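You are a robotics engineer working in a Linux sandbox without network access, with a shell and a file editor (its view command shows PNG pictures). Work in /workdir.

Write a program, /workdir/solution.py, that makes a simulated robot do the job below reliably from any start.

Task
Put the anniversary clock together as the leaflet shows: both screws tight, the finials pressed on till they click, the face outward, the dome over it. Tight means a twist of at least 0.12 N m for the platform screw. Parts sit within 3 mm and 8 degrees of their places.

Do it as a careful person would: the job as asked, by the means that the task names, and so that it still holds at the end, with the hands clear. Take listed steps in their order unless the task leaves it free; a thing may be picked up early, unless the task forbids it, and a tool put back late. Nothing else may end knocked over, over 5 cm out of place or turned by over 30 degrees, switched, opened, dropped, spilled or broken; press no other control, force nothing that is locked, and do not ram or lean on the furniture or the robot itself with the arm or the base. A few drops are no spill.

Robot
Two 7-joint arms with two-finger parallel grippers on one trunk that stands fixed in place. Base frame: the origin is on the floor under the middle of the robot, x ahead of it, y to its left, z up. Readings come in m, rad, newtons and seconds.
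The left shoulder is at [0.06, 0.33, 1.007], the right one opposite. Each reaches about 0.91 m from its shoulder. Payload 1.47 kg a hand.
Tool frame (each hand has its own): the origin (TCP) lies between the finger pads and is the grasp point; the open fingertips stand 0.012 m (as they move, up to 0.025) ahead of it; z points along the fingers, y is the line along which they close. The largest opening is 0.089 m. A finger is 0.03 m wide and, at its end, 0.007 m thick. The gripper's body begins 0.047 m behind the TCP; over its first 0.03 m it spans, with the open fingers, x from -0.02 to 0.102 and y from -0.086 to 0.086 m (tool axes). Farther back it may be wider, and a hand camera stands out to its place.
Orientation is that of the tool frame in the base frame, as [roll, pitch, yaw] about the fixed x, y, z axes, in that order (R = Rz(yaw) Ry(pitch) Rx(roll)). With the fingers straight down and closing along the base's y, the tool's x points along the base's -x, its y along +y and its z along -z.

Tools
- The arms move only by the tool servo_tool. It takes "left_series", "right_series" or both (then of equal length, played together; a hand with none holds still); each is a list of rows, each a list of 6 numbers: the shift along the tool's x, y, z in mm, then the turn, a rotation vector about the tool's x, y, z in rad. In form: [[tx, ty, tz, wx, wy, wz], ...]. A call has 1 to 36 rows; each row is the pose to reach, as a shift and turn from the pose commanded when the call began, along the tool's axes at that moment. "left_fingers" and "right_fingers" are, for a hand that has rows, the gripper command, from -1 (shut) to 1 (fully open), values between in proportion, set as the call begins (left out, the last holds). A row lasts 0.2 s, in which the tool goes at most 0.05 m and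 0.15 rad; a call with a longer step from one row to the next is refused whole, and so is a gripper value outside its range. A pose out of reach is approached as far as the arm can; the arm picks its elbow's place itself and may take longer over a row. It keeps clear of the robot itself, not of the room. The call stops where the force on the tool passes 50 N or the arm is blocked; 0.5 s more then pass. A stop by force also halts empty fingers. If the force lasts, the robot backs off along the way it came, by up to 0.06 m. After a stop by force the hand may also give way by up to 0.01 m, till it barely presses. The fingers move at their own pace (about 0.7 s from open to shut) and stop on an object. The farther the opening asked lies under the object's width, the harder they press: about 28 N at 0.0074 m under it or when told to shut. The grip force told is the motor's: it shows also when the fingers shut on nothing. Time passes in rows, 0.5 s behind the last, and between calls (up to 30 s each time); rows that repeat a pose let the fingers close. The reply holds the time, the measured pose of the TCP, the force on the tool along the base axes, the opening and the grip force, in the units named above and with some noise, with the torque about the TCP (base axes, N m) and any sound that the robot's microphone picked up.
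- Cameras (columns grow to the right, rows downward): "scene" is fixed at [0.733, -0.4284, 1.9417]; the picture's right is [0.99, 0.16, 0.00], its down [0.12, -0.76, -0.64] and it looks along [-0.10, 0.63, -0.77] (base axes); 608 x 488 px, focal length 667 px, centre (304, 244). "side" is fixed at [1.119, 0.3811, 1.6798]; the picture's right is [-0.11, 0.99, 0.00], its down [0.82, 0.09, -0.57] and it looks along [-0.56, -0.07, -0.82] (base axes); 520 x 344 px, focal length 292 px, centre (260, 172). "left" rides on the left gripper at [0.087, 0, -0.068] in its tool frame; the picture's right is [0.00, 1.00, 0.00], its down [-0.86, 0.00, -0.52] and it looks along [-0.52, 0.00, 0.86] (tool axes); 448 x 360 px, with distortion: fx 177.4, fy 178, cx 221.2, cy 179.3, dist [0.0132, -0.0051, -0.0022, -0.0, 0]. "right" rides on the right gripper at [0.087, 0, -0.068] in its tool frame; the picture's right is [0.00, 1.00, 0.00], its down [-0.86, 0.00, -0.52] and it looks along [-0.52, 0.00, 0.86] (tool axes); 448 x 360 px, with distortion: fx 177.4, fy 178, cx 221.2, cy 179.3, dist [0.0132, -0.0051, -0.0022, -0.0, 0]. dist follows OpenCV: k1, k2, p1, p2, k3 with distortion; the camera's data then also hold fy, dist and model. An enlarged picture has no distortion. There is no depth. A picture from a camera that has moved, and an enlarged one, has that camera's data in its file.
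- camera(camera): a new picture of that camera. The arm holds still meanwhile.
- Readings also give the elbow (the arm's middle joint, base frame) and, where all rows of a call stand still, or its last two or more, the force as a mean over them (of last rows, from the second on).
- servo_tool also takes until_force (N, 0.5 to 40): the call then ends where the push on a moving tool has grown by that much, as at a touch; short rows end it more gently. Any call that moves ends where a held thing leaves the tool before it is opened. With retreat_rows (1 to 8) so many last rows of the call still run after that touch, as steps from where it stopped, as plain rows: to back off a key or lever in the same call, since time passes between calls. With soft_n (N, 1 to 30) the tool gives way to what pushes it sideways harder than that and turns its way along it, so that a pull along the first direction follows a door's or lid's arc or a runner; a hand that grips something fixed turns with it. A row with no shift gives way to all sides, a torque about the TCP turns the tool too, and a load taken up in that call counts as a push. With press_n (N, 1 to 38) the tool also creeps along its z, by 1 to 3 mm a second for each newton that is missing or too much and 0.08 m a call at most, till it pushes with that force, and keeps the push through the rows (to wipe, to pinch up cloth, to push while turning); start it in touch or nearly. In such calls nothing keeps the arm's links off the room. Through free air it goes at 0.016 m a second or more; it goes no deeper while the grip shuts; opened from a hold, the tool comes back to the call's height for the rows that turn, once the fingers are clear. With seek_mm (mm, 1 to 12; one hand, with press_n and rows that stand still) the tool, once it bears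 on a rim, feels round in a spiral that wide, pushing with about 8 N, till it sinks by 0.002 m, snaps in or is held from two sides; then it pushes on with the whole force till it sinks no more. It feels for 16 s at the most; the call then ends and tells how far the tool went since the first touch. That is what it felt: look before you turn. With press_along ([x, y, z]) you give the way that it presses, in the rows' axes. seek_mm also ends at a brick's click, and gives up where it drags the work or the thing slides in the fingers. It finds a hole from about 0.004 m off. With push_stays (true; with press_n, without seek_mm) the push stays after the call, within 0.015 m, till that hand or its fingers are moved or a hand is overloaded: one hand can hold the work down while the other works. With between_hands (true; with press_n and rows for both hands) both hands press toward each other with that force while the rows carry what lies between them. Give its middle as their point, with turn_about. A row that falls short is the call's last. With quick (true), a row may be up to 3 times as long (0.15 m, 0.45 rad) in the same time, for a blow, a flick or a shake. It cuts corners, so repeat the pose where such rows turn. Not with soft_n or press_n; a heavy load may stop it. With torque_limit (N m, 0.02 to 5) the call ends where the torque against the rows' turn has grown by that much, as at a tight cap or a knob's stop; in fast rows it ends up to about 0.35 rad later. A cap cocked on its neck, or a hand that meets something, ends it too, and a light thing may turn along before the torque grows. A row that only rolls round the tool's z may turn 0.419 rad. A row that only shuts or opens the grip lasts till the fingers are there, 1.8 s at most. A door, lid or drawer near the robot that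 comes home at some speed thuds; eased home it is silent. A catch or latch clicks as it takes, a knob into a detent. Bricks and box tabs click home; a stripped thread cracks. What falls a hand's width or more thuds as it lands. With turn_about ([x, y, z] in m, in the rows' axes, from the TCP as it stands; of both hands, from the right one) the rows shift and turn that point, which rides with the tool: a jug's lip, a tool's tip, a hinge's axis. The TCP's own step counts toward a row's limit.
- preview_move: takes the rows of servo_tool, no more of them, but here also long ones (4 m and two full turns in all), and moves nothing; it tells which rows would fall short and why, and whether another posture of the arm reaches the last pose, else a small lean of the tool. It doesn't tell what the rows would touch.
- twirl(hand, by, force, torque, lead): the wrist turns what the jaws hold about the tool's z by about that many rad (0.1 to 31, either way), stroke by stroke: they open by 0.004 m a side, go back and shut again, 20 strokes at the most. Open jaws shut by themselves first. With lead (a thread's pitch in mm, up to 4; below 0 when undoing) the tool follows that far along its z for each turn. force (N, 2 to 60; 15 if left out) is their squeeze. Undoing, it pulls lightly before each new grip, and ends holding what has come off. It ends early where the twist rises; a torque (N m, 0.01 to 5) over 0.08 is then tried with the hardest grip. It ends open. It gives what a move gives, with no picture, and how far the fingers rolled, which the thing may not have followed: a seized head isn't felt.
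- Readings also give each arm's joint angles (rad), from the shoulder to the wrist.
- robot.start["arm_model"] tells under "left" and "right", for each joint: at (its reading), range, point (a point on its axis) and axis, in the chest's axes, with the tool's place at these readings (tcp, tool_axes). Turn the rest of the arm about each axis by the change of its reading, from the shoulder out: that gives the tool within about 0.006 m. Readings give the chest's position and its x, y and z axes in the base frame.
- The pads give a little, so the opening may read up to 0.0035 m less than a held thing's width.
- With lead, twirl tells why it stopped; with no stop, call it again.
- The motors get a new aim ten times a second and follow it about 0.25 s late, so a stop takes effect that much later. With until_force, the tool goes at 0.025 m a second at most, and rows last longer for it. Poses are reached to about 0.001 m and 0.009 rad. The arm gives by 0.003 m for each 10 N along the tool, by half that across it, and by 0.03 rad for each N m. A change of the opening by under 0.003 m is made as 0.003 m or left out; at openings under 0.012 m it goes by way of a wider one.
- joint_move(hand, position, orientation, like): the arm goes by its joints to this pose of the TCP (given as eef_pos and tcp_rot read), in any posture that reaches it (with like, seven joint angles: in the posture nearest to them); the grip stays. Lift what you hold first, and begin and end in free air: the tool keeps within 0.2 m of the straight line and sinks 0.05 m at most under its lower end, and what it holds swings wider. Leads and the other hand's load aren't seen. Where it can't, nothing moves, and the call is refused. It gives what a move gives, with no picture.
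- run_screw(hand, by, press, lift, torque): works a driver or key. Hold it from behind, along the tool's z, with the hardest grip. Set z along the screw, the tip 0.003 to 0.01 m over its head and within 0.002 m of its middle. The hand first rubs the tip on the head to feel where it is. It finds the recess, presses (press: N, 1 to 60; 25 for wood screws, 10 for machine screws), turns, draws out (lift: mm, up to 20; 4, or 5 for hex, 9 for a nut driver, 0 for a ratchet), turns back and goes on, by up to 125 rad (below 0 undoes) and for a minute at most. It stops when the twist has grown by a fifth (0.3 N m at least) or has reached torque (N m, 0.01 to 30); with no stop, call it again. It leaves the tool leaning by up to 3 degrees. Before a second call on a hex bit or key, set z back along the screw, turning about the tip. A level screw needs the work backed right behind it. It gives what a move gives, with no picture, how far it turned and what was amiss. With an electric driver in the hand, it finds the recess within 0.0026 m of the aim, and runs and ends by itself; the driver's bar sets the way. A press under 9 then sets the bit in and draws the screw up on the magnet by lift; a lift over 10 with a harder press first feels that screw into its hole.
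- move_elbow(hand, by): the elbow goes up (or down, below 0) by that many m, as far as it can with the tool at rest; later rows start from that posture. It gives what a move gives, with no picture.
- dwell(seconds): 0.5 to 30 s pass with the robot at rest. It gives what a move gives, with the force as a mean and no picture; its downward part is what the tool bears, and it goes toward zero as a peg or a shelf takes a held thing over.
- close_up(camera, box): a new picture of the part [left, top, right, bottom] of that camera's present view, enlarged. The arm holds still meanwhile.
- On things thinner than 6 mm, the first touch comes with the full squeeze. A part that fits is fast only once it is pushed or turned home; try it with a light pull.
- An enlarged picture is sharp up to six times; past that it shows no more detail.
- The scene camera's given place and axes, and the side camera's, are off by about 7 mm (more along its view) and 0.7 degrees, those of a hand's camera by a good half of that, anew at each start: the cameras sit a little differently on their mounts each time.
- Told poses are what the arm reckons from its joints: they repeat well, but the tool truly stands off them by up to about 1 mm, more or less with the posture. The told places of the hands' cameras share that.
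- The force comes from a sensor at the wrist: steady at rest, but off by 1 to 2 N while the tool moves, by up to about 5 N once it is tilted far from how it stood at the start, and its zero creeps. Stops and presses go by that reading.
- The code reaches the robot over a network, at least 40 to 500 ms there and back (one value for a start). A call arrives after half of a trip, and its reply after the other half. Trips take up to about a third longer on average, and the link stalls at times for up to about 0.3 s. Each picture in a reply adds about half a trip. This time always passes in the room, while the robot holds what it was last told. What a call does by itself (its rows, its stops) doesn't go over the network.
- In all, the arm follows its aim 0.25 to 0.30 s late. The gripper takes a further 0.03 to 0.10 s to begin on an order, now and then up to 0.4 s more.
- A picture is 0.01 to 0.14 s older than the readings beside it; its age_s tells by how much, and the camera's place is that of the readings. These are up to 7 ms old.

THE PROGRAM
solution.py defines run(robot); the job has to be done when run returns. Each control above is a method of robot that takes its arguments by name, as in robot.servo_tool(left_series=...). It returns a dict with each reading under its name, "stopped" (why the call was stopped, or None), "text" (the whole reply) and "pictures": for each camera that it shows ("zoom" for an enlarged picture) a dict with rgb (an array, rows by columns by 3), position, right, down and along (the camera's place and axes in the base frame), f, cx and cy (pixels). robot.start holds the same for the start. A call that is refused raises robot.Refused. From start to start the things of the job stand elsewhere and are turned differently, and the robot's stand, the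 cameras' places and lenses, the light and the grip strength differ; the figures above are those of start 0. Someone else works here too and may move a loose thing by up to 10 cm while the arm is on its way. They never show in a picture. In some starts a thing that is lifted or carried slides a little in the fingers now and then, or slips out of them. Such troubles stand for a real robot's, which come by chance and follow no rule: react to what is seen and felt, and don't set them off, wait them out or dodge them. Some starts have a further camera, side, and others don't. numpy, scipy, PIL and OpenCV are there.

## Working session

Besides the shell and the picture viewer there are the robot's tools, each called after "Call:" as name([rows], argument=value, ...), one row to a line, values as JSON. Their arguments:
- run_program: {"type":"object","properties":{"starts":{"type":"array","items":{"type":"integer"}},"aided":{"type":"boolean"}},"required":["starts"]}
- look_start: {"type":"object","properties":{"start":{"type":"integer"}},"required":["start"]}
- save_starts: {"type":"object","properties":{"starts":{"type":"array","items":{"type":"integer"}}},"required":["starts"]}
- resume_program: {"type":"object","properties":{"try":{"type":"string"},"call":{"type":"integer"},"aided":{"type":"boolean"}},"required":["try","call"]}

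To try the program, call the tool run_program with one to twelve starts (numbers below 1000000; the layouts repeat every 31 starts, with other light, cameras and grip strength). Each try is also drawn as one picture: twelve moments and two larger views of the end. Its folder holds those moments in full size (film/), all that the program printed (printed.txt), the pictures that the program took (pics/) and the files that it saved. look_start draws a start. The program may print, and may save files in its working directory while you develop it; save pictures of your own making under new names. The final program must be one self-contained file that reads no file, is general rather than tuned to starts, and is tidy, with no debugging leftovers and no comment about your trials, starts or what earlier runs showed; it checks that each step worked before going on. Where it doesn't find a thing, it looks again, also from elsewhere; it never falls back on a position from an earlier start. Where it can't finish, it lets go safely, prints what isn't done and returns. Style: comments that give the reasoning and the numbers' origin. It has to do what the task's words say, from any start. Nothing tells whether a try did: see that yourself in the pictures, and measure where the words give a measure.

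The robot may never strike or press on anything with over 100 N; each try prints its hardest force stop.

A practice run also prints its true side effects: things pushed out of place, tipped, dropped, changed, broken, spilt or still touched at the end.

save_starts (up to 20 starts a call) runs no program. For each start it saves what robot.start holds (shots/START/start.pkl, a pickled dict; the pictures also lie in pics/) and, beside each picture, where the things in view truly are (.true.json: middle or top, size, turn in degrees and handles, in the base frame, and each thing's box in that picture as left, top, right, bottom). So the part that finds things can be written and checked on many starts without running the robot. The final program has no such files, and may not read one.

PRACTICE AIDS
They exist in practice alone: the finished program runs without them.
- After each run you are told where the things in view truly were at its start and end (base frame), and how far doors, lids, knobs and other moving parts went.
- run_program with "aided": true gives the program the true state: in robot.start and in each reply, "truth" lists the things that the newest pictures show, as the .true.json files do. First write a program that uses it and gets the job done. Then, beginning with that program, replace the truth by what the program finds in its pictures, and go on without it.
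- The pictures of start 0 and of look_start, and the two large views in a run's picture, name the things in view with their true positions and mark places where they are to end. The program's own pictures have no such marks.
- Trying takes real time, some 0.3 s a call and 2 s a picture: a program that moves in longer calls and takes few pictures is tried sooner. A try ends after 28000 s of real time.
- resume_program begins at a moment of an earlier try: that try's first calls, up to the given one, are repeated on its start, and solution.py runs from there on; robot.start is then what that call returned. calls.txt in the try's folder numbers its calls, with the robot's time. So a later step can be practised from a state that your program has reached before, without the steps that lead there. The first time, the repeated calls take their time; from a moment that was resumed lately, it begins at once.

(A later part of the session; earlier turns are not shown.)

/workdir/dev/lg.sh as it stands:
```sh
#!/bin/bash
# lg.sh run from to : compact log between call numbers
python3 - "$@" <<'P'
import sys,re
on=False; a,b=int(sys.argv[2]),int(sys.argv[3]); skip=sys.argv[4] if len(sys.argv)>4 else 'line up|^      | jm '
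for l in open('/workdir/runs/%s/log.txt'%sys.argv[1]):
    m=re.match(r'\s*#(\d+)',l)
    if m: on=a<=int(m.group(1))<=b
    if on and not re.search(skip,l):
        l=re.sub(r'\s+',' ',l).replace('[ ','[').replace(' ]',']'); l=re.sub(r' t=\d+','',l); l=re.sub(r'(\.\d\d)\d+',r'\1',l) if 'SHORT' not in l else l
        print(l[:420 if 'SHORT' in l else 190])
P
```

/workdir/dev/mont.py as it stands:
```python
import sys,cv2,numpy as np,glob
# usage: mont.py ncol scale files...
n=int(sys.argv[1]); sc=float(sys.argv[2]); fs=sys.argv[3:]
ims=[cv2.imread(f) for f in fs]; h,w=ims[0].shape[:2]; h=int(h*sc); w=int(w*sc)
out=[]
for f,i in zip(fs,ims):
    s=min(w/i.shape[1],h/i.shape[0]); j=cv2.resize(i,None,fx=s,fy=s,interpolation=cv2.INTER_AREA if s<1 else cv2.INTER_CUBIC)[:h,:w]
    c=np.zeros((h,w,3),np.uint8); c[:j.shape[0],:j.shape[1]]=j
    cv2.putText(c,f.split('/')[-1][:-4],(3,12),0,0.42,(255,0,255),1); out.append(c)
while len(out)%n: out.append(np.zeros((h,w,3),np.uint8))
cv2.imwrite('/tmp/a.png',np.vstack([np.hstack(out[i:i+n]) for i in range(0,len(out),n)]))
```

```bash
cd /workdir
sed -n 243,252p src/i_job.py; grep -n "rod \|TROUBLE" runs/044_start{5,12,1}/log.txt | cut -c1-170
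```

```text
        """By how much a rod's end, or the screw in it, is off its believed place; None if it doesn't show."""
        solid, guess = SCREW if seat.snug else ROD_END, self.goal(seat)
        view = self.glimpse(arm, apply(guess, solid.middle), 0.015)
        prior = belief([0.002, 0.002, 1e-5, 1e-4, 1e-4, 1e-4])
        pose, share = max((fit(solid, shift(x, y) @ guess, [view], prior, reach=1.5 * MM)
                           for x in (0, -0.002, 0.002) for y in (0, -0.002, 0.002)), key=lambda fitted: fitted[1])
        self.note("rod", Thing(solid, guess), pose, [view], share, (pose - guess)[:3, 3] * 1000)
        return (pose - guess)[:3, 3] if share > 0.4 else None

    def aim_at(self, arm, seats):
runs/044_start5/log.txt:42:TROUBLE the pillar slipped out of the left hand ['work', 'bring', 'take', 'pick', 'move', 'go', 'play', 'use']
runs/044_start5/log.txt:95:TROUBLE the pillar slipped out of the left hand ['work', 'bring', 'take', 'pick', 'move', 'go', 'play', 'use']
runs/044_start5/log.txt:142:#382 t=309 rod bit [639.7  33.1 835.4] tilt 0.0 0.4868 [-1.41 -2.44  0.  ]
runs/044_start5/log.txt:143:#384 t=309 rod bit [642.3 118.4 835.4] tilt 0.0 0.383 [-0.33 -1.16 -0.  ]
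runs/044_start5/log.txt:144:TROUBLE a rod's end is not where it was ['work', 'bring', 'sight_rods', 'aim_at']
runs/044_start5/log.txt:172:#481 t=370 rod bit [640.   34.4 835.4] tilt 0.0 0.52 [-1.09 -1.25  0.  ]
runs/044_start5/log.txt:173:#483 t=370 rod bit [640.7 119.1 835.4] tilt 0.0 0.4043 [-1.97 -0.53 -0.  ]
runs/044_start5/log.txt:188:TROUBLE no hand can take the platform as it lies ['work', 'bring', 'take']
runs/044_start5/log.txt:216:#588 t=458 rod bit [640.4  34.7 835.4] tilt 0.0 0.5405 [-1.46 -1.2   0.  ]
runs/044_start5/log.txt:217:#590 t=458 rod bit [643.7 117.1 835.4] tilt 0.0 0.4167 [ 1.25 -2.72 -0.  ]
runs/044_start5/log.txt:232:TROUBLE no hand can take the platform as it lies ['work', 'bring', 'take']
runs/044_start12/log.txt:72:#186 t=196 rod bit [616.   68.9 835.7] tilt 0.0 0.4667 [ 2.24 -2.14 -0.  ]
runs/044_start12/log.txt:73:#188 t=196 rod bit [699.2  71.2 835.7] tilt 0.0 0.4638 [ 1.46 -1.46 -0.  ]
runs/044_start12/log.txt:88:TROUBLE no hand can take the platform as it lies ['work', 'bring', 'take']
runs/044_start12/log.txt:116:#281 t=288 rod bit [616.8  68.1 835.6] tilt 0.0 0.3778 [ 2.81  0.64 -0.  ]
runs/044_start12/log.txt:117:#283 t=288 rod bit [699.9  73.9 835.6] tilt 0.0 0.3913 [ 2.31 -2.56 -0.  ]
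runs/044_start12/log.txt:118:TROUBLE a rod's end is not where it was ['work', 'bring', 'sight_rods', 'aim_at']
runs/044_start12/log.txt:146:#374 t=374 rod bit [615.5  70.9 835.6] tilt 0.0 0.4222 [ 1.82 -0.52  0.  ]
runs/044_start12/log.txt:147:#376 t=374 rod bit [700.2  70.5 835.6] tilt 0.0 0.4783 [ 2.52 -1.85 -0.  ]
runs/044_start12/log.txt:162:TROUBLE no hand can take the platform as it lies ['work', 'bring', 'take']
runs/044_start12/log.txt:190:#481 t=470 rod bit [616.8  68.  835.6] tilt 0.0 0.4222 [ 2.9  -1.24 -0.  ]
runs/044_start12/log.txt:191:#483 t=470 rod bit [699.1  72.7 835.6] tilt 0.0 0.4706 [ 1.35 -1.89 -0.  ]
runs/044_start12/log.txt:206:TROUBLE no hand can take the platform as it lies ['work', 'bring', 'take']
runs/044_start12/log.txt:234:#588 t=571 rod bit [616.7  68.  835.6] tilt 0.0 0.4 [ 2.92  0.34 -0.  ]
runs/044_start12/log.txt:235:#590 t=571 rod bit [699.6  73.7 835.6] tilt 0.0 0.4429 [ 2.21 -2.38 -0.  ]
runs/044_start12/log.txt:236:TROUBLE a rod's end is not where it was ['work', 'bring', 'sight_rods', 'aim_at']
runs/044_start1/log.txt:108:TROUBLE the pillar does not go onto its place ['work', 'bring', 'insert']
runs/044_start1/log.txt:174:#363 t=470 rod bit [594.1 -10.4 835. ] tilt 0.0 0.8696 [0.01 0.08 0.  ]
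runs/044_start1/log.txt:175:#365 t=470 rod bit [615.7  70.8 835.1] tilt 0.0 0.8 [-0.09  0.09  0.  ]
runs/044_start1/log.txt:202:#414 t=522 rod bit [593.5 -10.6 835.2] tilt 0.0 0.8125 [-0.09  0.02  0.  ]
runs/044_start1/log.txt:203:#416 t=522 rod bit [615.1  70.6 835.2] tilt 0.0 0.8333 [-0.07  0.06 -0.  ]
runs/044_start1/log.txt:217:#442 t=550 rod bit [593.9 -10.9 835.3] tilt 0.0 0.9464 [-0.33 -0.28  0.  ]
runs/044_start1/log.txt:223:TROUBLE the screw slipped out of the right hand ['work', 'bring', 'insert', 'move', 'go', 'play', 'use']
runs/044_start1/log.txt:262:#554 t=649 rod bit [589.5 -11.8 835.4] tilt 0.0 0.3208 [ 1.28 -3.32  0.  ]
runs/044_start1/log.txt:263:TROUBLE a rod's end is not where it was ['work', 'bring', 'insert', 'look', 'aim_at']
runs/044_start1/log.txt:300:#672 t=749 rod bit [595.3  -9.9 835.2] tilt 0.0 0.5417 [-2.68  1.56  0.  ]
runs/044_start1/log.txt:309:#682 t=759 rod bit [599.8  -8.9 835.2] tilt 0.0 0.4545 [1.91 2.52 0.  ]
runs/044_start1/log.txt:317:#694 t=767 rod bit [594.8 -10.7 835.3] tilt 0.0 0.5476 [-2.74  1.38  0.  ]
runs/044_start1/log.txt:323:#703 t=774 rod bit [595.6 -11.9 835.2] tilt 0.0 0.4364 [-2.42  0.09  0.  ]
runs/044_start1/log.txt:332:#713 t=785 rod bit [600.   -9.8 835.2] tilt 0.0 0.4107 [1.98 2.05 0.  ]
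runs/044_start1/log.txt:341:#723 t=795 rod bit [595.3 -10.8 835.2] tilt 0.0 0.4722 [-2.68  1.07  0.  ]
runs/044_start1/log.txt:350:#733 t=805 rod bit [595.5  -9.9 835.2] tilt 0.0 0.4906 [-2.8   1.86  0.  ]
runs/044_start1/log.txt:359:#746 t=815 rod bit [595.7 -10.5 835.2] tilt 0.0 0.4364 [-2.68  1.33  0.  ]
runs/044_start1/log.txt:366:TROUBLE the screw does not go onto its place ['work', 'bring', 'insert']
runs/044_start1/log.txt:401:TROUBLE the screw slipped out of the right hand ['work', 'bring', 'take', 'pick', 'move', 'go', 'play', 'use']
```

```bash
cd /workdir; python dev/mont.py 3 0.8 runs/044_start5/n0382_rod_bit0.jpg runs/044_start12/n0186_rod_bit0.jpg runs/044_start12/n0188_rod_bit0.jpg runs/044_start1/n0442_rod_bit0.jpg runs/044_start1/n0554_rod_bit0.jpg runs/044_start1/n0672_rod_bit0.jpg; dev/lg.sh 044_start1 436 470; cat src/c_models.py
```

```text
#438 in hand screw [594. -9.6 851.2] tilt 0.1 0.85 [0.25 0.07 0.83 0. -0.26 0.] 
#440 base base [605. 30. 787.7] tilt 0.0 0.9 [0.18 -0.65 0.15 -0.17 -0.08 0.02] 
#442 rod bit [593.9 -10.9 835.3] tilt 0.0 0.94 [-0.33 -0.28 0.] 
#446 stood True [1.07 0.56 7.08] [0.4 -0.1 2.4] 
 #447 servo_tool heard None stopped stopped in row 3 (right hand): the held thing left the tool; the commanded pose is now the measured one 
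TROUBLE the screw slipped out of the right hand ['work', 'bring', 'insert', 'move', 'go', 'play', 'use'] 
#449 step fit the screw (2 to go) 
# ---------------------------------------------------------------- the kit, measured in the hand cameras' pictures
# Millimetres. A part's origin is the middle of its underside, and its z is up in the finished clock.

SIDES = (-1, 1)
ROD, ROD_TOP, PLINTH, LEDGE = 42.0, 95.4, 25.5, 16.3
ARM_PIN, ARM_TOP = 15.9, 9.7
PILLAR_HEIGHT, PLATFORM_THICK, CASE_TOP, SHANK = 65.8, 4.2, 36.0, 4.4
BOARD_THICK = 8 * MM

BASE = Solid([
    turned([(70.8, 0), (70.8, 6), (66.8, 10)], sides=96), turned([(66.8, 8), (66.8, LEDGE)], sides=64),
    turned([(58.7, LEDGE), (58.7, 23), (56.2, PLINTH)], sides=64), block(15, 15, (PLINTH, 32.5)),
    *[turned([(4, PLINTH), (4, ROD_TOP)], STEEL, (s * ROD, 0)) for s in SIDES],
    *[mouth((s * ROD, 0), ROD_TOP, 2.65) for s in SIDES]], spacing=3 * MM)

ROD_END = Solid([turned([(4, SHANK - 0.2), (4, SHANK - 0.1)], STEEL), mouth((0, 0), SHANK - 0.1, 2.65)])

PENDULUM = Solid([
    block(4.9, 4.9, (0, 7.3)), *[block(27.2, 2.75, (7.3, ARM_TOP), yaw=s * np.pi / 4) for s in SIDES],
    turned([(2.95, ARM_TOP), (2.95, 34)]), turned([(2.95, 34), (6.45, 37), (6.45, 52.8), (1.5, 58)]),
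    turned([(1.5, 58), (1.5, 62.5)]),
    *[pin((x * ARM_PIN, y * ARM_PIN), ARM_TOP, 23, 1.9) for x in SIDES for y in SIDES]])

WEIGHT = Solid([turned([(5, 0), (7.6, 2.8), (8, 5.5), (8, 10.3), (7.6, 13), (5, 15.8)]),
                mouth((0, 0), 0.9, 2.6), mouth((0, 0), 14.9, 2.6)])

PILLAR = Solid([
    turned([(6.9, 6), (6.9, PILLAR_HEIGHT - 6)]), turned([(7.9, 0), (7.9, 4), (6.4, 6.5)]),
    turned([(7.9, PILLAR_HEIGHT), (7.9, PILLAR_HEIGHT - 4), (6.4, PILLAR_HEIGHT - 6.5)]),
    mouth((0, 0), 0, 4.6), mouth((0, 0), PILLAR_HEIGHT, 4.6)])

PLATFORM = Solid([
    block(52, 14, (0, PLATFORM_THICK)), *[pin((s * 12, 0), PLATFORM_THICK, 12.5) for s in SIDES],
    *[turned([(4.6, -0.04), (4.6, PLATFORM_THICK + 0.04)], HEAD, (s * ROD, 0), 16) for s in SIDES]])

SCREW = Solid([
    turned([(1.9, 0), (2.35, 0.6), (2.35, SHANK)], HEAD), turned([(6.15, SHANK), (6.15, 5.1)], STEEL),
    turned([(4.5, 5.1), (4.5, 7.2), (3.75, 8.4)], HEAD), mouth((0, 0), 8.4, 2.85)], spacing=1.5 * MM)

# The channel for the face runs along the movement's -y side, between two stops and behind two lips.
MOVEMENT = Solid([
    block(24, 11, (0, CASE_TOP)), block(28.4, (-18, -11), (0, 3)),
    *[block((s * 21, s * 28.4), (-18, -15), (0, 21.3)) for s in SIDES],
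    *[block((s * 25.6, s * 28.4), (-15, -11), (0, 21.3)) for s in SIDES],
    *[pin((s * 17, 2), CASE_TOP, 42.5) for s in SIDES]])

FINIAL = Solid([turned([(5.85, 0), (5.85, 16.1), (2.5, 19.1)]), turned([(2.5, 19.1), (4.1, 22.5), (0.7, 31)])])

# The dial is on the face's -y side.
FACE = Solid([
    Piece([(s * x, y, z) for s in SIDES for y in (-1.5, 1.5)
           for x, z in [(23.3, 0), (24.8, 1.5), (24.8, 48.9), (13, 55.4), (0.1, 57.4)]], BRASS),
    Piece([(22 * np.cos(a), y, 27 + 22 * np.sin(a)) for a in np.arange(32) * np.pi / 16 for y in (-1.6, -1.4)], DIAL)])

DOME = Solid(
    [turned([(9.5, 193.6), (11, 192), (11, 180), (7, 175.3)]), turned([(7, 175.3), (14.5, 171.5), (14.5, 170)]),
     *[Piece([(r * np.cos(t), r * np.sin(t), z) for t in (a, a + np.pi / 16) for r in (62.5, 63.7) for z in (0, 5.4)],
             BRASS) for a in np.arange(32) * np.pi / 16]],
    [turned([(63.5, 0), (63.5, 130), (57, 147), (42, 161), (22, 169), (8, 171)], OTHER)], 4 * MM)


def handle(profile, stuff):
    """A piece of the screwdriver's handle, whose section is a rounded oblong."""
    a = np.arange(32) * np.pi / 16
    ring = np.c_[np.cos(a), np.sin(a)]
    ring *= [0.92, 1] / (np.abs(ring) ** 2.8).sum(1, keepdims=True) ** (1 / 2.8)
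    return Piece([(r * x, r * y, z) for r, z in profile for x, y in ring], stuff)


# Its origin is its point. The shaft mirrors its surroundings and has no edges to trust; the yellow counts as brass.
BLADE = Solid([turned([(0.1, 0), (2.4, 3.9), (2.85, 7), (2.85, 16)], BLACK)])
SCREWDRIVER = Solid([
    *BLADE.pieces, turned([(3, 16), (3, 44)], OTHER), handle([(12, 44), (14.4, 48.5), (13.2, 55)], BRASS),
    handle([(13.2, 55), (15.9, 64), (17.3, 86.5)], BLACK), handle([(17.3, 86.5), (13.1, 92), (5, 95)], BRASS)])


def board(fixtures):
    """A blue board, with its origin in the middle of its top; x runs to the right as the robot sees it."""
    solid = Solid([block(135, 130, (-8, -0.1), OTHER), block(135, 130, (-0.1, 0), BLUE), *fixtures])
    # Its flat top counts as ground; only the rim and the fixtures are obstacles.
    top = skin(solid.pieces[1], 2 * MM)
    solid.cloud = np.vstack([top[(np.abs(top[:, :2]) > [0.133, 0.128]).any(1)], Solid(fixtures).cloud])
    return solid


LEFT_BOARD = board([
    *[turned([(1.8, 0), (1.8, 8)], WOOD, (x, -90), 8) for x in (-90, -40, 10, 60)],
    *[block((x - 4, x + 4), (55, 95), (0, 9.5), WOOD) for x in (-75, -15)],
    block((68.5, 101.5), 16.5, (0, 7), WOOD), block((55, 95), (80, 90), (0, 9), WOOD)])

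RIGHT_BOARD = board([
    *[turned([(1.8, 0), (1.8, 6)], WOOD, (100, y), 8) for y in (40, 95)],
    *[turned([(8, 0), (8, 12.4)], WOOD, (x, -100)) for x in (60, 105)],
    *[block((-104, -14), (y - 2.5, y + 2.5), (0, 7), WOOD) for y in (-70, -110)]])

# An A3 sheet that leans back on its easel; the origin is the middle of its lower edge.
LEAFLET = Solid(
    [Piece([(x, y, z) for x in (-210, 210) for y, z in ((0, 0), (1, 0), (149, 257), (150, 257))], DIAL),
     Piece([(x, y, z) for x in (-210, 210) for y, z in ((8, 0), (190, 0), (152, 250))], OTHER)], spacing=8 * MM)


# ---------------------------------------------------------------- the hand

CAMERA_MOUNT = frame([0.0865, 0, -0.0676], [-0.517, 0, 0.856], [0, 1, 0])
FULL_OPENING = 0.089
FINGER_HALF, FINGER_CORNER = 15.7, 3.5


def fingertip(opening):
    """How far the tips stand ahead of the TCP: 12 mm when open, and they swing on links of 55 mm."""
    return 0.012 + np.sqrt(0.055 ** 2 - (opening / 2 - 0.009) ** 2) - 0.042


def finger_plate(half, y, z, corner):
    arc = np.linspace(0, np.pi / 2, 4)
    rim = [(half - corner + corner * np.cos(a), z[1] - corner + corner * np.sin(a)) for a in arc] + [(half, z[0])]
    return Piece([(s * x, side, height) for s in SIDES for x, height in rim for side in y], BLACK)


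@functools.lru_cache(maxsize=64)
def _fingers(tenths):
    h, tip = tenths / 20, fingertip(tenths * 1e-4) / MM
    return Solid([piece for s in SIDES for piece in (
        finger_plate(14.7, (s * h, s * (h + 2.1)), (tip - 38, tip - 1.4), 3),
        finger_plate(FINGER_HALF, (s * (h + 2.1), s * (h + 7)), (tip - 38, tip), 4),
        finger_plate(7.8, (s * (h + 7), s * (h + 13.9)), (tip - 50, tip - 8.7), 5),
        block(14, (s * (h + 1), s * (h + 22)), (tip - 62, tip - 32), OTHER))] + [block(32, 54, (-100, -47), OTHER)])


def fingers(opening):
    """The fingers as they show in a picture (pad, plate, boss and joint), and the body behind them."""
    return _fingers(round(opening * 1e4))


def hand_boxes(opening, gap=None):
    """Low and high corners of boxes round the hand's +y half; the fingers come first.

    With gap, the fingers' boxes cover all openings from that one up.
    """
    h, tip = opening / 2 / MM, fingertip(opening if gap is None else gap) / MM
    inner = h if gap is None else gap / 2 / MM
    return np.array([
        [(-FINGER_HALF, inner, tip - 41), (FINGER_HALF, h + 7, tip)],
        [(-8, inner, tip - 41), (8, h + 14, tip - 8.7)],
        [(-15, inner, tip - 70), (15, h + 20, tip - 39)],
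        [(-14, h + 20, tip - 75), (14, h + 36, tip - 50)],
        [(-9, h + 36, -100), (9, h + 53, tip - 60)],
        [(-28, -54, -100), (34, 54, -47)],          # body
        [(-42, -54, -290), (42, 54, -100)],         # body and wrist
        [(-59, -19, -125), (-28, 19, -80)],         # connector
        [(66, -26, -78), (105, 26, -55)],           # camera
        [(66, -26, -102), (118, 26, -72)],
        [(34, -14, -130), (90, 14, -85)]]) * MM     # its bracket


def box_gaps(points, T, boxes, rounded=0):
    """The least distance of the points from each box and its mirror image in y; the boxes' frame has the pose T.

    The first so many boxes have a finger's round corners.
    """
    own = np.float32(T[:3, :3].T) @ np.float32(points.T) - np.float32(T[:3, 3] @ T[:3, :3])[:, None]
    own[1] = np.abs(own[1])
    low, high = np.float32(boxes.transpose(1, 2, 0)[..., None])
    own = own[:, ((own > low.min(1) - 0.025) & (own < high.max(1) + 0.025)).all(0)]
    over = np.maximum(low - own[:, None], own[:, None] - high)
    if rounded:
        r = FINGER_CORNER * MM
        x, z = over[0, :rounded] + r, over[2, :rounded] + r
        over[0, :rounded] = np.hypot(np.maximum(x, 0), np.maximum(z, 0)) + np.minimum(np.maximum(x, z), 0) - r
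        over[2, :rounded] = -1
    return (np.sqrt((np.maximum(over, 0) ** 2).sum(0)) + np.minimum(over.max(0), 0)).min(1, initial=0.025)


def hand_corners(boxes):
    """The points of the hand that could touch a flat top first."""
    (_, inner, _), (half, outer, tip) = boxes[0]
    r = FINGER_CORNER * MM
    tips = [(s * (half - r + r * np.cos(a)), y, tip - r + r * np.sin(a))
            for s in SIDES for y in (inner, outer) for a in np.linspace(0, np.pi / 2, 5)]
    points = np.vstack([tips] + [list(itertools.product(*box.T)) for box in boxes[1:]])
    return np.vstack([points, points * [1, -1, 1]])
```

View /tmp/a.png

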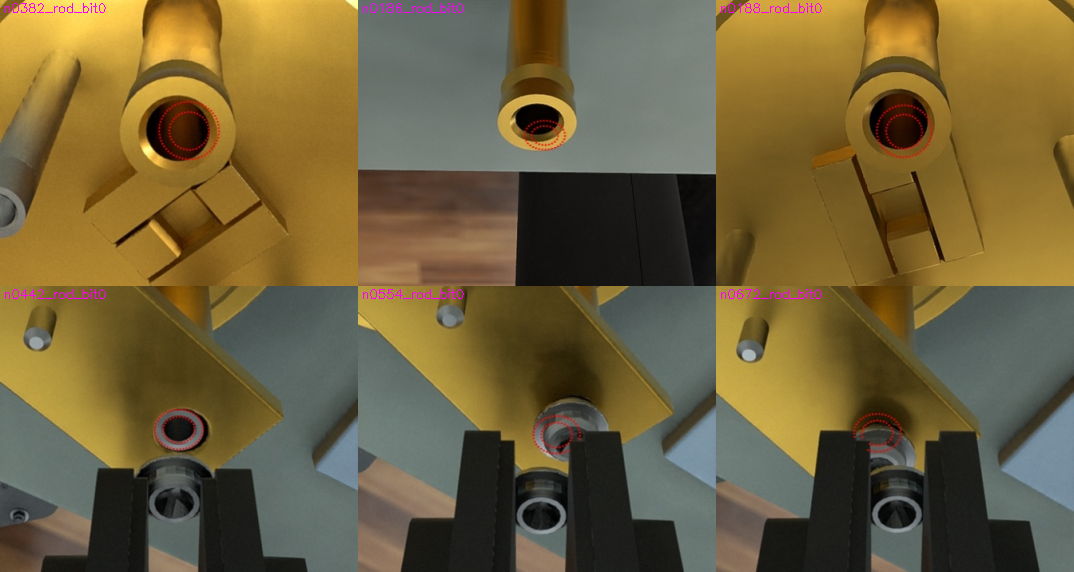

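```bash
cd /workdir; cat src/g_find.py; cat src/d_vision.py
```

```text
# ---------------------------------------------------------------- finding things on the table

class Chart:
    """A level square as a picture: its columns run along the base's x, its rows along y."""

    def __init__(self, centre, half, step):
        self.step, self.z, self.n = step, centre[2], 2 * int(half / step) + 1
        self.corner = np.array(centre[:2]) - step * (self.n // 2)

    def place(self, pixels):
        pixels = np.asarray(pixels, float)
        return np.concatenate([self.corner + self.step * pixels, np.full((*pixels.shape[:-1], 1), self.z)], -1)

    def places(self):
        return self.place(np.stack(np.meshgrid(np.arange(self.n), np.arange(self.n)), -1))

    def about(self, point, half):
        """The rows and columns round a point."""
        column, row = np.clip((point[:2] - self.corner) / self.step, 0, self.n - 1)
        return tuple(slice(max(int(c - half / self.step), 0), int(c + half / self.step) + 1) for c in (row, column))

    def lay(self, view, image):
        """An image of that view, as if all that it shows were painted on the square; zero where it shows nothing."""
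        return cv2.remap(image, view.project(self.places).astype(np.float32), None, cv2.INTER_LINEAR)

    def cast(self, view, points):
        """Where points come to lie in such an image."""
        eye = view.pose[:3, 3]
        on_square = eye + (points - eye) * ((self.z - eye[2]) / np.minimum(points[:, 2:] - eye[2], -0.02))
        return (on_square[:, :2] - self.corner) / self.step


def paint(image, pixels, value, margin=0):
    ring = cv2.convexHull((np.clip(pixels, -3e4, 3e4) * 16).astype(np.int32))
    cv2.fillConvexPoly(image, ring, value, cv2.LINE_8, 4)
    if margin:
        cv2.polylines(image, [ring], True, value, max(int(2 * margin), 1), cv2.LINE_8, 4)


def grown(mask, by):
    size = 2 * int(round(by)) + 1
    return cv2.dilate(mask.astype(np.uint8), cv2.getStructuringElement(cv2.MORPH_ELLIPSE, (size, size))) > 0


def blueness(view):
    """From 0 to 1. Blue exceeds red by 0.14 of their sum on the boards, and by 0.02 at most on table and walls."""
    r, _, b = cv2.split(view.smooth)
    ratio = (b - r) / (b + r + 16)
    return np.clip((ratio - np.percentile(ratio, 70) - 0.03) / 0.05, 0, 1)


def find_boards(views, height):
    """Poses of the left and the right board, to about 10 mm; None unless both show."""
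    chart = Chart([0.5, 0, height], 1.0, 5 * MM)
    blue = np.max([chart.lay(view, blueness(view)) for view in views], axis=0)
    small = Chart([0, 0, 0], 0.23, chart.step)
    yaws, scores = np.radians(np.arange(0, 90, 2)), []
    for yaw in yaws:
        out = (np.abs(apply(turn(z=-yaw), small.places))[..., :2].max(-1) - 0.1325).astype(np.float32)
        inside, rim = out < 0, (out > 0) & (out < 0.03)
        scores.append(cv2.filter2D(blue, -1, np.float32(inside / inside.sum() - rim / rim.sum())))
    score, found = np.max(scores, axis=0), []
    for _ in range(2):
        row, column = np.unravel_index(score.argmax(), score.shape)
        if score[row, column] < 0.35:
            return None
        found.append((chart.place([column, row]), yaws[np.array(scores)[:, row, column].argmax()], score[row, column]))
        score[lengths(chart.places - found[-1][0]) < 0.27] = 0
    left, right = sorted(found, key=lambda board: -azimuth(board[0]))
    return [max((shift(*place) @ turn(z=yaw) @ quarter for quarter in spins(4)), key=lambda T: T[:3, 0] @ (right[0] - left[0]))
            for place, yaw, _ in (left, right)]


def match_kernel(image, chart, half, shape, yaws):
    """The best score and pose of a level pattern; shape gives its weights from x and y in its own frame."""
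    places, best = Chart([0, 0, 0], half, chart.step).places, (-np.inf, None)
    for yaw in yaws:
        x, y, _ = np.moveaxis(apply(turn(z=-yaw), places), -1, 0)
        within, without = shape(x, y)
        scores = cv2.filter2D(image, -1, np.float32(within / within.sum() - without / without.sum()),
                              borderType=cv2.BORDER_CONSTANT)
        if scores.max() > best[0]:
            best = scores.max(), shift(*chart.place(np.unravel_index(scores.argmax(), scores.shape)[::-1])) @ turn(z=yaw)
    return best


def rough_poses(kind, steps=1):
    """The ways in which a part may be met with, so many times 15 degrees apart."""
    rests = list(kind.rests) + {
        "face": [np.eye(4)],    # in its holder
        "platform": [raised(kind.rests[0], 0.0095), kind.resting(10), kind.resting(20, 90)]}.get(kind.name, [])
    return [yaw @ rest for rest in rests for yaw in ROUND[:1 if kind.round and abs(rest[2, 2]) > 0.999 else None:steps]]


class Search:
    """Views laid onto one chart of the table, in which parts are told by their silhouettes.

    What stands out from the ground is its redness, (r - g) / (r + g). Counted from the green table's,
    it is -0.02 on the boards, 0.035 on steel and paper and over 0.07 on brass and wood.
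    """

    def __init__(self, world, views, centre, half, step):
        self.world, self.chart = world, Chart([*centre[:2], world.table + 4 * MM], half, step)
        self.views, self.red, self.open = views, [], []
        for view in views:
            # The hand fills the picture from 9 degrees under the camera's axis down.
            shown = view.rgb.any(2) & (np.arange(view.size[1])[:, None] < view.centre[1] + 0.16 * view.f)
            steep = lengths(self.chart.places - view.pose[:3, 3]) < 1.7 * (view.pose[2, 3] - self.chart.z)
            red = self.chart.lay(view, view.tones[..., 2]) - view.eye.table_red
            # The table's own tint drifts by up to 0.02 with the angle of view.
            cells = cv2.resize(red, None, fx=step / 0.009, fy=step / 0.009, interpolation=cv2.INTER_AREA)
            self.red.append(red - cv2.resize(np.clip(ndimage.percentile_filter(cells, 30, 9), -0.003, 0.02), red.shape))
            self.open.append(np.float32((self.chart.lay(view, np.float32(shown)) > 0.99) & steep))

    def keep_to(self, top, leaflet=None):
        """Heed only what lies within this outline of the table's top, and not under the leaflet's easel."""
        mask = np.zeros_like(self.open[0])
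        paint(mask, (top - self.chart.corner) / self.chart.step, 1)
        if leaflet:
            easel = apply(leaflet.pose, [(s * x, y, 0) for s in SIDES for x, y in ((0.21, 0), (0.28, 0.03), (0.4, 0.4))])
            paint(mask, (easel[:, :2] - self.chart.corner) / self.chart.step, 0)
        self.open = [weights * mask for weights in self.open]

    def explain(self, thing, margin=2 * MM):
        """From now on, pass over the pixels that a known thing accounts for."""
        for view, red, weights in zip(self.views, self.red, self.open):
            for glass in thing.solid.clear:    # it tints what lies behind it
                tint = np.zeros_like(red)
                paint(tint, self.chart.cast(view, apply(thing.pose, glass.points)), 0.011)
                red += tint
            left = np.ones_like(weights)
            for piece in thing.solid.pieces:
                ground = piece.stuff == BLUE
                paint(left, self.chart.cast(view, apply(thing.pose, piece.points)), int(ground),
                      0 if ground else margin / self.chart.step)
            weights *= left

    def clues(self, k, steel, window=np.s_[:]):
        """+1 where view k shows that stuff, -1 where it shows bare ground, 0 where it can't tell."""
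        scale = ([0.008, 0.028, 0.06, 0.09], [-1, 1, 1, -0.5]) if steel else ([0.008, 0.03, 0.07], [-1, 0.7, 1])
        return np.float32(np.interp(self.red[k][window], *scale) * self.open[k][window])

    def mean_red(self):
        return np.float32(sum(np.clip(red, -0.03, 0.06) * weights for red, weights in zip(self.red, self.open))
                          / np.maximum(sum(self.open), 1))

    # ------------------------------------------------------------ the large things

    def table_top(self):
        """Round the largest patch that is neither reddish, as floor and walls are, nor dark in any view."""
        other = sum(self.open) == 0
        for view, red, weights in zip(self.views, self.red, self.open):
            light = self.chart.lay(view, view.smooth[..., 1])
            other |= (weights > 0) & ((red > 0.015) | (light < 0.55 * np.median(light[weights > 0])))
        labels, _ = ndimage.label(~grown(other, 0.01 / self.chart.step))
        largest = grown(labels == np.bincount(labels[labels > 0]).argmax(), 0.008 / self.chart.step)
        return self.chart.place(cv2.convexHull(cv2.findNonZero(np.uint8(largest)))[:, 0])[:, :2]

    def leaflet(self):
        """By its lower edge: paper behind it, and bare table before it and beyond its ends."""
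        def shape(x, y):
            sheet = (np.abs(x) < 0.21) & (y > 0) & (y < 0.025)
            return sheet, (np.abs(x) < 0.25) & (np.abs(y) < 0.025) & ~sheet

        facing = azimuth(self.world.centre[:3, 0])
        score, pose = match_kernel(self.mean_red(), self.chart, 0.26, shape, facing + np.radians(np.arange(-30, 31, 1.5)))
        prior = belief([0.02, 0.01, 0.002, 0.03, 0.002, 0.05])
        return score > 0.02 and Thing(LEAFLET, fit(LEAFLET, raised(pose, -4 * MM), self.views, prior, (), 0.015, spacing=10)[0])

    def dome(self):
        """By the brass ring at its foot; the glass hardly shows."""
        def shape(x, y):
            off = np.abs(np.hypot(x, y) - 0.063)
            return off < 0.002, (off > 0.005) & (off < 0.009)

        score, pose = match_kernel(self.mean_red(), self.chart, 0.075, shape, [0])
        pose[2, 3] = self.world.ground(apply(pose, DOME.points)).max()
        pose, share = fit(DOME, pose, self.views_of(pose[:3, 3], 0.06), reach=0.01, rounds=6)
        return score > 0.008 and share > 0.3 and part("dome", pose)

    # ------------------------------------------------------------ the parts

    def agreement(self, places):
        """From -1 to 1: how much the views agree that something not yet explained is at these places."""
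        total, count = 0, 0
        for view, red, weights in zip(self.views, self.red, self.open):
            at = np.float32(self.chart.cast(view, places.reshape(-1, 3)).reshape(*places.shape[:-1], 2))
            red, weights = (cv2.remap(image, at, None, cv2.INTER_LINEAR) for image in (red, weights))
            total, count = total + np.clip((red - 0.018) / 0.01, -1, 1) * weights, count + weights
        return np.float32(total / np.maximum(count, 1.4))

    def sites(self):
        """Where the views agree on something low over the ground, the bulkiest first."""
        step, sites = self.chart.step, []
        for height in (4 * MM, 22 * MM):
            places = self.chart.places.copy()
            places[..., 2] = self.world.ground(places) + height
            filled = np.float32(cv2.GaussianBlur(self.agreement(places), (0, 0), 1.5 * MM / step) > 0.5)
            bulk = cv2.GaussianBlur(filled, (0, 0), 6 * MM / step) * filled
            peaks = (bulk == ndimage.maximum_filter(bulk, int(0.014 / step))) & (bulk > 0.06)
            sites += list(places[peaks][np.argsort(-bulk[peaks])])
        return sites

    def views_of(self, point, radius):
        """The nearest three views in which something round a point is still open to question."""
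        window = self.chart.about(point, radius)
        views = [view for view, weights in zip(self.views, self.open) if weights[window].mean() > 0.15]
        return sorted(views, key=lambda view: norm(view.pose[:3, 3] - point))[:3]

    def match(self, solid, poses, reach):
        """The best of these poses, each shifted by up to reach: by what area the views favour it, and the pose."""
        chart, r, best = self.chart, int(reach / self.chart.step), (0.0, None)
        middle = apply(poses[0], solid.middle)
        shown = [self.views.index(view) for view in self.views_of(middle, solid.radius)]
        window = chart.about(middle, 2.5 * solid.radius + reach + 0.01)
        corner = np.array([window[1].start, window[0].start])
        clues = {k: self.clues(k, solid is SCREW, window) for k in shown}
        pieces = [piece for piece in solid.pieces if piece.stuff != HOLE]
        points, cuts = np.vstack([piece.points for piece in pieces]), np.cumsum([len(piece.points) for piece in pieces])
        for T in poses:
            gain = np.zeros((2 * r + 1,) * 2)
            for k in shown:
                pixels = chart.cast(self.views[k], apply(T, points)) - corner
                low, high = np.floor(pixels.min(0)).astype(int), np.ceil(pixels.max(0)).astype(int) + 1
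                if (low >= r).all() and (high + r <= clues[k].shape[::-1]).all():
                    mask = np.zeros((high - low)[::-1], np.float32)
                    for ring in np.split(pixels - low, cuts[:-1]):
                        paint(mask, ring, 1)
                    gain += cv2.matchTemplate(clues[k][low[1] - r:high[1] + r, low[0] - r:high[0] + r], mask, cv2.TM_CCORR)
            gain *= chart.step ** 2 / max(len(shown), 1)
            if gain.max() > best[0]:
                row, column = np.unravel_index(gain.argmax(), gain.shape)
                best = gain.max(), shift((column - r) * chart.step, (row - r) * chart.step) @ T
        return best

    def identify(self, site, kinds):
        """The part that accounts best for what shows at a site, if its edges bear it out."""
        foot, rivals = shift(*site[:2], self.world.ground(site)), []
        for kind in kinds:
            solid = kind.solid
            _, T = self.match(solid, [foot @ pose for pose in rough_poses(kind)], 0.6 * solid.radius + 4 * MM)
            if T is not None:
                about = shift(*apply(T, solid.middle))
                # Near a board's edge it may stand at either height.
                grounds = np.unique(self.world.ground((about @ spins(8) @ shift(x=0.008))[:, :3, 3]))
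                rivals.append((*self.match(solid, [raised(about @ turn(z=a) @ inv(about) @ T, ground - foot[2, 3])
                                                   for a in (0, -0.09, 0.09) for ground in grounds], 7 * MM), kind))
        best = 0.0, None
        for gain, T, kind in sorted(rivals, key=lambda rival: -rival[0]):
            if gain > max(best[0], 15 * MM ** 2):
                middle, small = apply(T, kind.solid.middle), kind.solid.radius < 0.02
                prior = belief([0.004, 0.004, 0.0006] + [0.03 if small else 0.3] * 2 + [0.3], inv(T) @ shift(*middle))
                T, share = fit(kind.solid, T, self.views_of(middle, kind.solid.radius), prior,
                               self.world.near(middle, kind.solid.radius + 0.06), 5 * MM, spacing=3)
                if share > 0.35 and gain * share ** 2 > best[0]:
                    best = gain * share ** 2, part(kind.name, T, share)
        return best[1]

    def parts(self, kinds):
        """Find one part after another; the caller explains each before it asks for the next."""
        for site in self.sites():
            for _ in range(3):
                near = site + Chart([0, 0, 0], 2 * MM, MM).places
                thing = self.agreement(near).mean() > 0.3 and self.identify(site, kinds)
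                if not thing:
                    break
                yield thing


# ---------------------------------------------------------------- pictures and fitting solids to them

class View:
    """An undistorted picture. told is the camera's pose as the robot gives it; eye.offset corrects it."""

    def __init__(self, picture, eye, hidden_by=()):
        self.eye, self.hidden_by = eye, list(hidden_by)
        self.f, self.centre = picture["f"], np.array([picture["cx"], picture["cy"]])
        self.told = frame(picture["position"], picture["along"], np.asarray(picture["right"], float))
        self.tool, self.rgb = self.told @ inv(CAMERA_MOUNT), picture["rgb"]
        self.size = np.array(self.rgb.shape[1::-1])
        self.smooth = cv2.GaussianBlur(self.rgb.astype(np.float32), (0, 0), 0.8)
        r, g, b = cv2.split(self.smooth)
        # Ratios, so that shade leaves the two hues alone; the constants keep near-black quiet.
        self.tones = cv2.merge([(g - b) / (g + b + 16), np.log(g + 16) / 4, (r - g) / (r + g + 16)])

    @property
    def pose(self):
        return self.told @ self.eye.offset

    def pixels(self, points):
        """Pixels of points that are given in the camera's frame."""
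        return self.centre + self.f * points[..., :2] / np.maximum(points[..., 2:], 1e-3)

    def project(self, points):
        return self.pixels(apply(inv(self.pose), points))

    def rays(self, pixels):
        d = np.c_[(np.atleast_2d(pixels) - self.centre) / self.f, np.ones(len(np.atleast_2d(pixels)))]
        return d / np.linalg.norm(d, axis=1, keepdims=True) @ self.pose[:3, :3].T

    def on_plane(self, pixels, z):
        rays, origin = self.rays(pixels), self.pose[:3, 3]
        return origin + rays * ((z - origin[2]) / np.minimum(rays[:, 2:], -1e-6))

    def inside(self, pixels, margin=0):
        return ((pixels >= margin) & (pixels <= self.size - 1 - margin)).all(-1)


class Eye:
    """How a camera truly sits on its mount, and how red the bare table looks to it."""

    def __init__(self):
        self.offset, self.table_red = np.eye(4), 0.0


def first_hits(view, pixels, placed):
    """For each pixel the nearest of the (solid, pose) pairs' pieces: its running number, stuff and distance."""
    rays, origin = view.rays(pixels), view.pose[:3, 3]
    depth, stuff = [np.full(len(rays), 1e3)], [NOTHING]
    for solid, T in placed:
        local_origin, local_rays = apply(inv(T), origin), rays @ T[:3, :3]
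        # A countersunk mouth lies a little inside its piece, and still shows.
        depth += [p.entry(local_origin, local_rays) - 2 * MM * (p.stuff == HOLE) for p in solid.pieces]
        stuff += [p.stuff for p in solid.pieces]
    nearest = np.argmin(depth, axis=0)
    return nearest - 1, np.array(stuff)[nearest], np.min(depth, axis=0)


def outline(view, solid, T, others, spacing):
    """Visible points on the borders of a solid's pieces: place, outward normal, stuff within and without."""
    to_camera = inv(view.pose) @ T
    places, normals, owners = [], [], []
    for k, piece in enumerate(solid.pieces):
        uv = view.pixels(apply(to_camera, piece.points))
        ring = cv2.convexHull(uv.astype(np.float32), returnPoints=False)[:, 0]
        after = np.roll(ring, -1)
        sides = uv[after] - uv[ring]
        lengths = np.maximum(np.hypot(*sides.T), 1e-9)
        ends = np.cumsum(lengths)
        s = np.linspace(0, ends[-1], int(np.clip(ends[-1] / spacing, 8, 400)), endpoint=False) + 0.5
        i = np.minimum(np.searchsorted(ends, s), len(ring) - 1)
        share = (1 - (ends[i] - s) / lengths[i])[:, None]
        places.append(piece.points[ring[i]] * (1 - share) + piece.points[after[i]] * share)
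        normals.append(sides[i, ::-1] * [1, -1] / lengths[i, None])
        owners.append(np.full(len(s), k))
    places, normals, owners = np.vstack(places), np.vstack(normals), np.concatenate(owners)
    uv = view.pixels(apply(to_camera, places))
    keep = view.inside(uv, 3)
    places, normals, owners, uv = places[keep], normals[keep], owners[keep], uv[keep]
    n = len(uv)
    piece, stuff, depth = first_hits(view, np.vstack([uv - normals, uv + 2 * normals]),
                                     [(solid, T), *others, *view.hidden_by])
    foreign_in_front = (piece[n:] >= len(solid.pieces)) & (depth[n:] < depth[:n] + 2 * MM)
    shows = (stuff[:n] != stuff[n:]) | (depth[n:] > depth[:n] + 6 * MM) & (piece[n:] >= len(solid.pieces))
    keep = (piece[:n] == owners) & shows & (stuff[:n] != OTHER) & ~foreign_in_front
    return places[keep], normals[keep], stuff[:n][keep], stuff[n:][keep]


def edge_strength(change, within, without):
    """How well each outward change of (yellow, light, red) suits a border between these stuffs."""
    yellow, light, red = change[..., 0], change[..., 1], change[..., 2]
    any_change = np.sqrt(yellow ** 2 + light ** 2 + red ** 2)
    within, without = within[:, None], without[:, None]
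    return np.select(
        [within == without, within == HOLE, without == HOLE, within == BRASS, within == BLACK, within == BLUE,
         without == BRASS, (within == WOOD) & (without == BLUE)],
        [any_change / 2, light, -light, -yellow, light, yellow, yellow, -yellow], any_change)


def changes_across(image, uv, normals, steps):
    """How the image changes along each normal at these steps (pixels), as a mean of three lanes."""
    steps = np.r_[steps[0] - 1, steps, steps[-1] + 1]
    profile = 0
    for aside in (-1.2, 0, 1.2):
        at = (uv + aside * normals[:, ::-1] * [1, -1])[:, None] + steps[:, None] * normals[:, None]
        profile = profile + cv2.remap(image, at.astype(np.float32), None, cv2.INTER_LINEAR,
                                      borderMode=cv2.BORDER_REPLICATE) / 3
    return profile[:, 2:] - profile[:, :-2]


def best_peak(strength, steps, merit):
    """Place (to a fraction of a step) and height of each row's peak of highest merit."""
    a, b, c = strength[:, :-2], strength[:, 1:-1], strength[:, 2:]
    merit = np.where((b >= a) & (b > c), merit[:, 1:-1], 0)
    i, k = np.arange(len(strength)), merit.argmax(1)
    a, b, c = a[i, k], b[i, k], c[i, k]
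    fine = np.clip(0.5 * (a - c) / np.minimum(a - 2 * b + c, -1e-9), -0.5, 0.5)
    return steps[1:-1][k] + fine, np.where(merit[i, k] > 0, b, 0)


def find_edges(view, uv, normals, within, without, reach):
    """Offset (pixels, along the normal) and strength of the likeliest edge within reach of each point."""
    steps = np.arange(-reach - 1, reach + 2.0)
    strength = edge_strength(changes_across(view.tones, uv, normals, steps), within, without)
    # Strong edges count alike (0.08 is a clear one), so that of two the nearer is taken.
    offset, strength = best_peak(strength, steps, np.tanh(strength / 0.08) * np.exp(-0.8 * (steps / reach) ** 2))
    # Ratios draw a blurred edge toward its dark side, so its exact place is taken from the plain
    # colours: for brass from the blue, of which brass has little in light and shade alike.
    steps = np.arange(-3.0, 4.0)
    change = changes_across(view.smooth, uv + offset[:, None] * normals, normals, steps)
    plain = np.where(((within == BRASS) & (without != BRASS))[:, None], change[..., 2], np.linalg.norm(change, axis=2))
    fine, height = best_peak(plain, steps, plain)
    return offset + np.where(height > 4, fine, 0), strength


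def edge_equations(view, T, border, reach):
    """Residuals, weights and their derivatives by the solid's pose and by the camera's offset."""
    places, normals, within, without = border
    to_camera = inv(view.pose) @ T
    P = apply(to_camera, places)
    uv = view.pixels(P)
    offset, strength = find_edges(view, uv, normals, within, without, reach)
    slope = np.c_[normals, -((uv - view.centre) * normals).sum(1) / view.f] * view.f / P[:, 2:]
    local = slope @ to_camera[:3, :3]
    weight = np.clip((strength - 0.012) / 0.04, 0, 1)
    return offset, weight, np.c_[local, np.cross(places, local)], -np.c_[slope, np.cross(P, slope)]


def pixels_per_metre(view, point):
    return view.f / max(apply(inv(view.pose), point)[2], 0.02)


def belief(doubt, axes=np.eye(4)):
    """Inverse covariance of a solid's pose, from doubts (m, rad) in axes that are given in the solid's frame."""
    R, p = axes[:3, :3].T, axes[:3, 3]
    A = np.block([[R, R @ np.cross(np.eye(3), p).T], [np.zeros((3, 3)), R]]) / np.asarray(doubt)[:, None]
    return A.T @ A


FREE = belief([0.005, 0.005, 0.005, 0.3, 0.3, 0.3])
FLAT = belief([0.005, 0.005, 0.005, 1e-3, 1e-3, 0.3])


def weighed_edges(view, T, solid, border, reach, progress):
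    """Edge equations of one view, looking less far for edges as the fit goes on.

    All points of a view err together by about 0.06 mm or 0.2 pixels, however many there are.
    """
    scale = pixels_per_metre(view, apply(T, solid.middle))
    far = max(reach * scale, 3)
    span = int(min(far * (3 / far) ** progress, 40))
    offset, weight, by_pose, by_eye = edge_equations(view, T, border, span)
    found = (np.abs(offset) < max(1.5, 0.25 * MM * scale)) & (weight > 0.15)
    weight = weight / (1 + (offset / (0.3 * span)) ** 2) * 2 / (max(len(weight), 40) * max(0.2, 6e-5 * scale) ** 2)
    return offset, weight, by_pose, by_eye, found


def fit(solid, T, views, prior=FREE, others=(), reach=3 * MM, rounds=4, spacing=5):
    """Move a solid from T till its outline lies on the edges in the views.

    Returns the pose, and the share of the outline that has an edge under it.
    """
    guess, share = T, 0.0
    for k in range(rounds):
        borders = [(v, outline(v, solid, T, others, spacing)) for v in views]
        borders = [(v, b) for v, b in borders if len(b[0]) > 3]
        if not borders:
            return T, 0.0
        for _ in range(3):
            H, g, hits = prior.copy(), -prior @ to_row(inv(guess) @ T), []
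            for view, border in borders:
                offset, weight, J, _, found = weighed_edges(view, T, solid, border, reach, k / max(rounds - 1, 1))
                H += J.T @ (J * weight[:, None])
                g += J.T @ (weight * offset)
                hits.append(found)
            T = T @ from_row(np.linalg.solve(H, g))
            share = float(np.concatenate(hits).mean())
    return T, share


class Sighting:
    """A solid, its pose as far as it is known, and views that show it."""

    def __init__(self, solid, pose, prior, views):
        self.solid, self.pose, self.guess, self.prior, self.views = solid, pose, pose, prior, views


def calibrate(sightings, reach, rounds=6):
    """Fit the cameras' offsets on their mounts together with the poses of things that they saw."""
    eyes = list({view.eye: None for sighting in sightings for view in sighting.views})
    slot = {unknown: np.arange(6 * k, 6 * k + 6) for k, unknown in enumerate(eyes + sightings)}
    mount = belief([0.004, 0.004, 0.006, 0.007, 0.007, 0.007])
    for k in range(rounds):
        H, g = np.zeros((6 * len(slot),) * 2), np.zeros(6 * len(slot))
        for unknown, prior, error in ([(eye, mount, eye.offset) for eye in eyes]
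                                      + [(s, s.prior, inv(s.guess) @ s.pose) for s in sightings]):
            H[np.ix_(slot[unknown], slot[unknown])], g[slot[unknown]] = prior, -prior @ to_row(error)
        for s in sightings:
            for view in s.views:
                border = outline(view, s.solid, s.pose, (), 6)
                if len(border[0]) > 3:
                    offset, weight, by_pose, by_eye, _ = weighed_edges(view, s.pose, s.solid, border, reach,
                                                                       k / (rounds - 1))
                    J, both = np.c_[by_pose, by_eye], np.r_[slot[s], slot[view.eye]]
                    H[np.ix_(both, both)] += J.T @ (J * weight[:, None])
                    g[both] += J.T @ (weight * offset)
        step = np.linalg.solve(H, g)
        for s in sightings:
            s.pose = s.pose @ from_row(step[slot[s]])
        for eye in eyes:
            eye.offset = eye.offset @ from_row(step[slot[eye]])
```

```bash
cd /workdir; for s in 5 12 1 16; do grep -h "base base" runs/044_start$s/log.txt | head -2 | cut -c1-150; done; python dev/mont.py 2 1 $(ls runs/044_start5/n*_base_base0.jpg | head -1) $(ls runs/044_start12/n*_base_base0.jpg | head -1)
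```

```text
#241 t=188 base base [642.4  77.6 787.6] tilt 0.0 0.6367 [ 0.13 -0.26 -0.11 -0.09 -0.01  2.54]
#367 t=290 base base [641.9  77.8 787.7] tilt 0.0 0.6946 [-0.06  0.13 -0.03 -0.09  0.02  0.  ]
#139 t=130 base base [656.   71.9 788. ] tilt 0.0 0.6345 [ 0.12  0.24  0.08  0.    0.01 -0.47]
#171 t=174 base base [656.1  72.  787.9] tilt 0.0 0.6828 [ 0.11  0.06 -0.05 -0.04 -0.01  0.  ]
#124 t=104 base base [604.7  30.4 787.5] tilt 0.0 0.6844 [  0.4   -0.09  -0.03   0.02   0.13 -23.23]
#133 t=129 base base [604.6  30.4 787.5] tilt 0.0 0.687 [-0.05  0.01 -0.02  0.    0.11 -2.09]
#148 t=105 base base [671.8  72.3 787.4] tilt 0.1 0.8659 [-0.01 -0.17 -0.1  -0.11 -0.14  0.17]
#181 t=146 base base [671.6  72.3 787.4] tilt 0.1 0.8734 [ 0.08  0.26  0.08 -0.15 -0.19 -0.  ]
```

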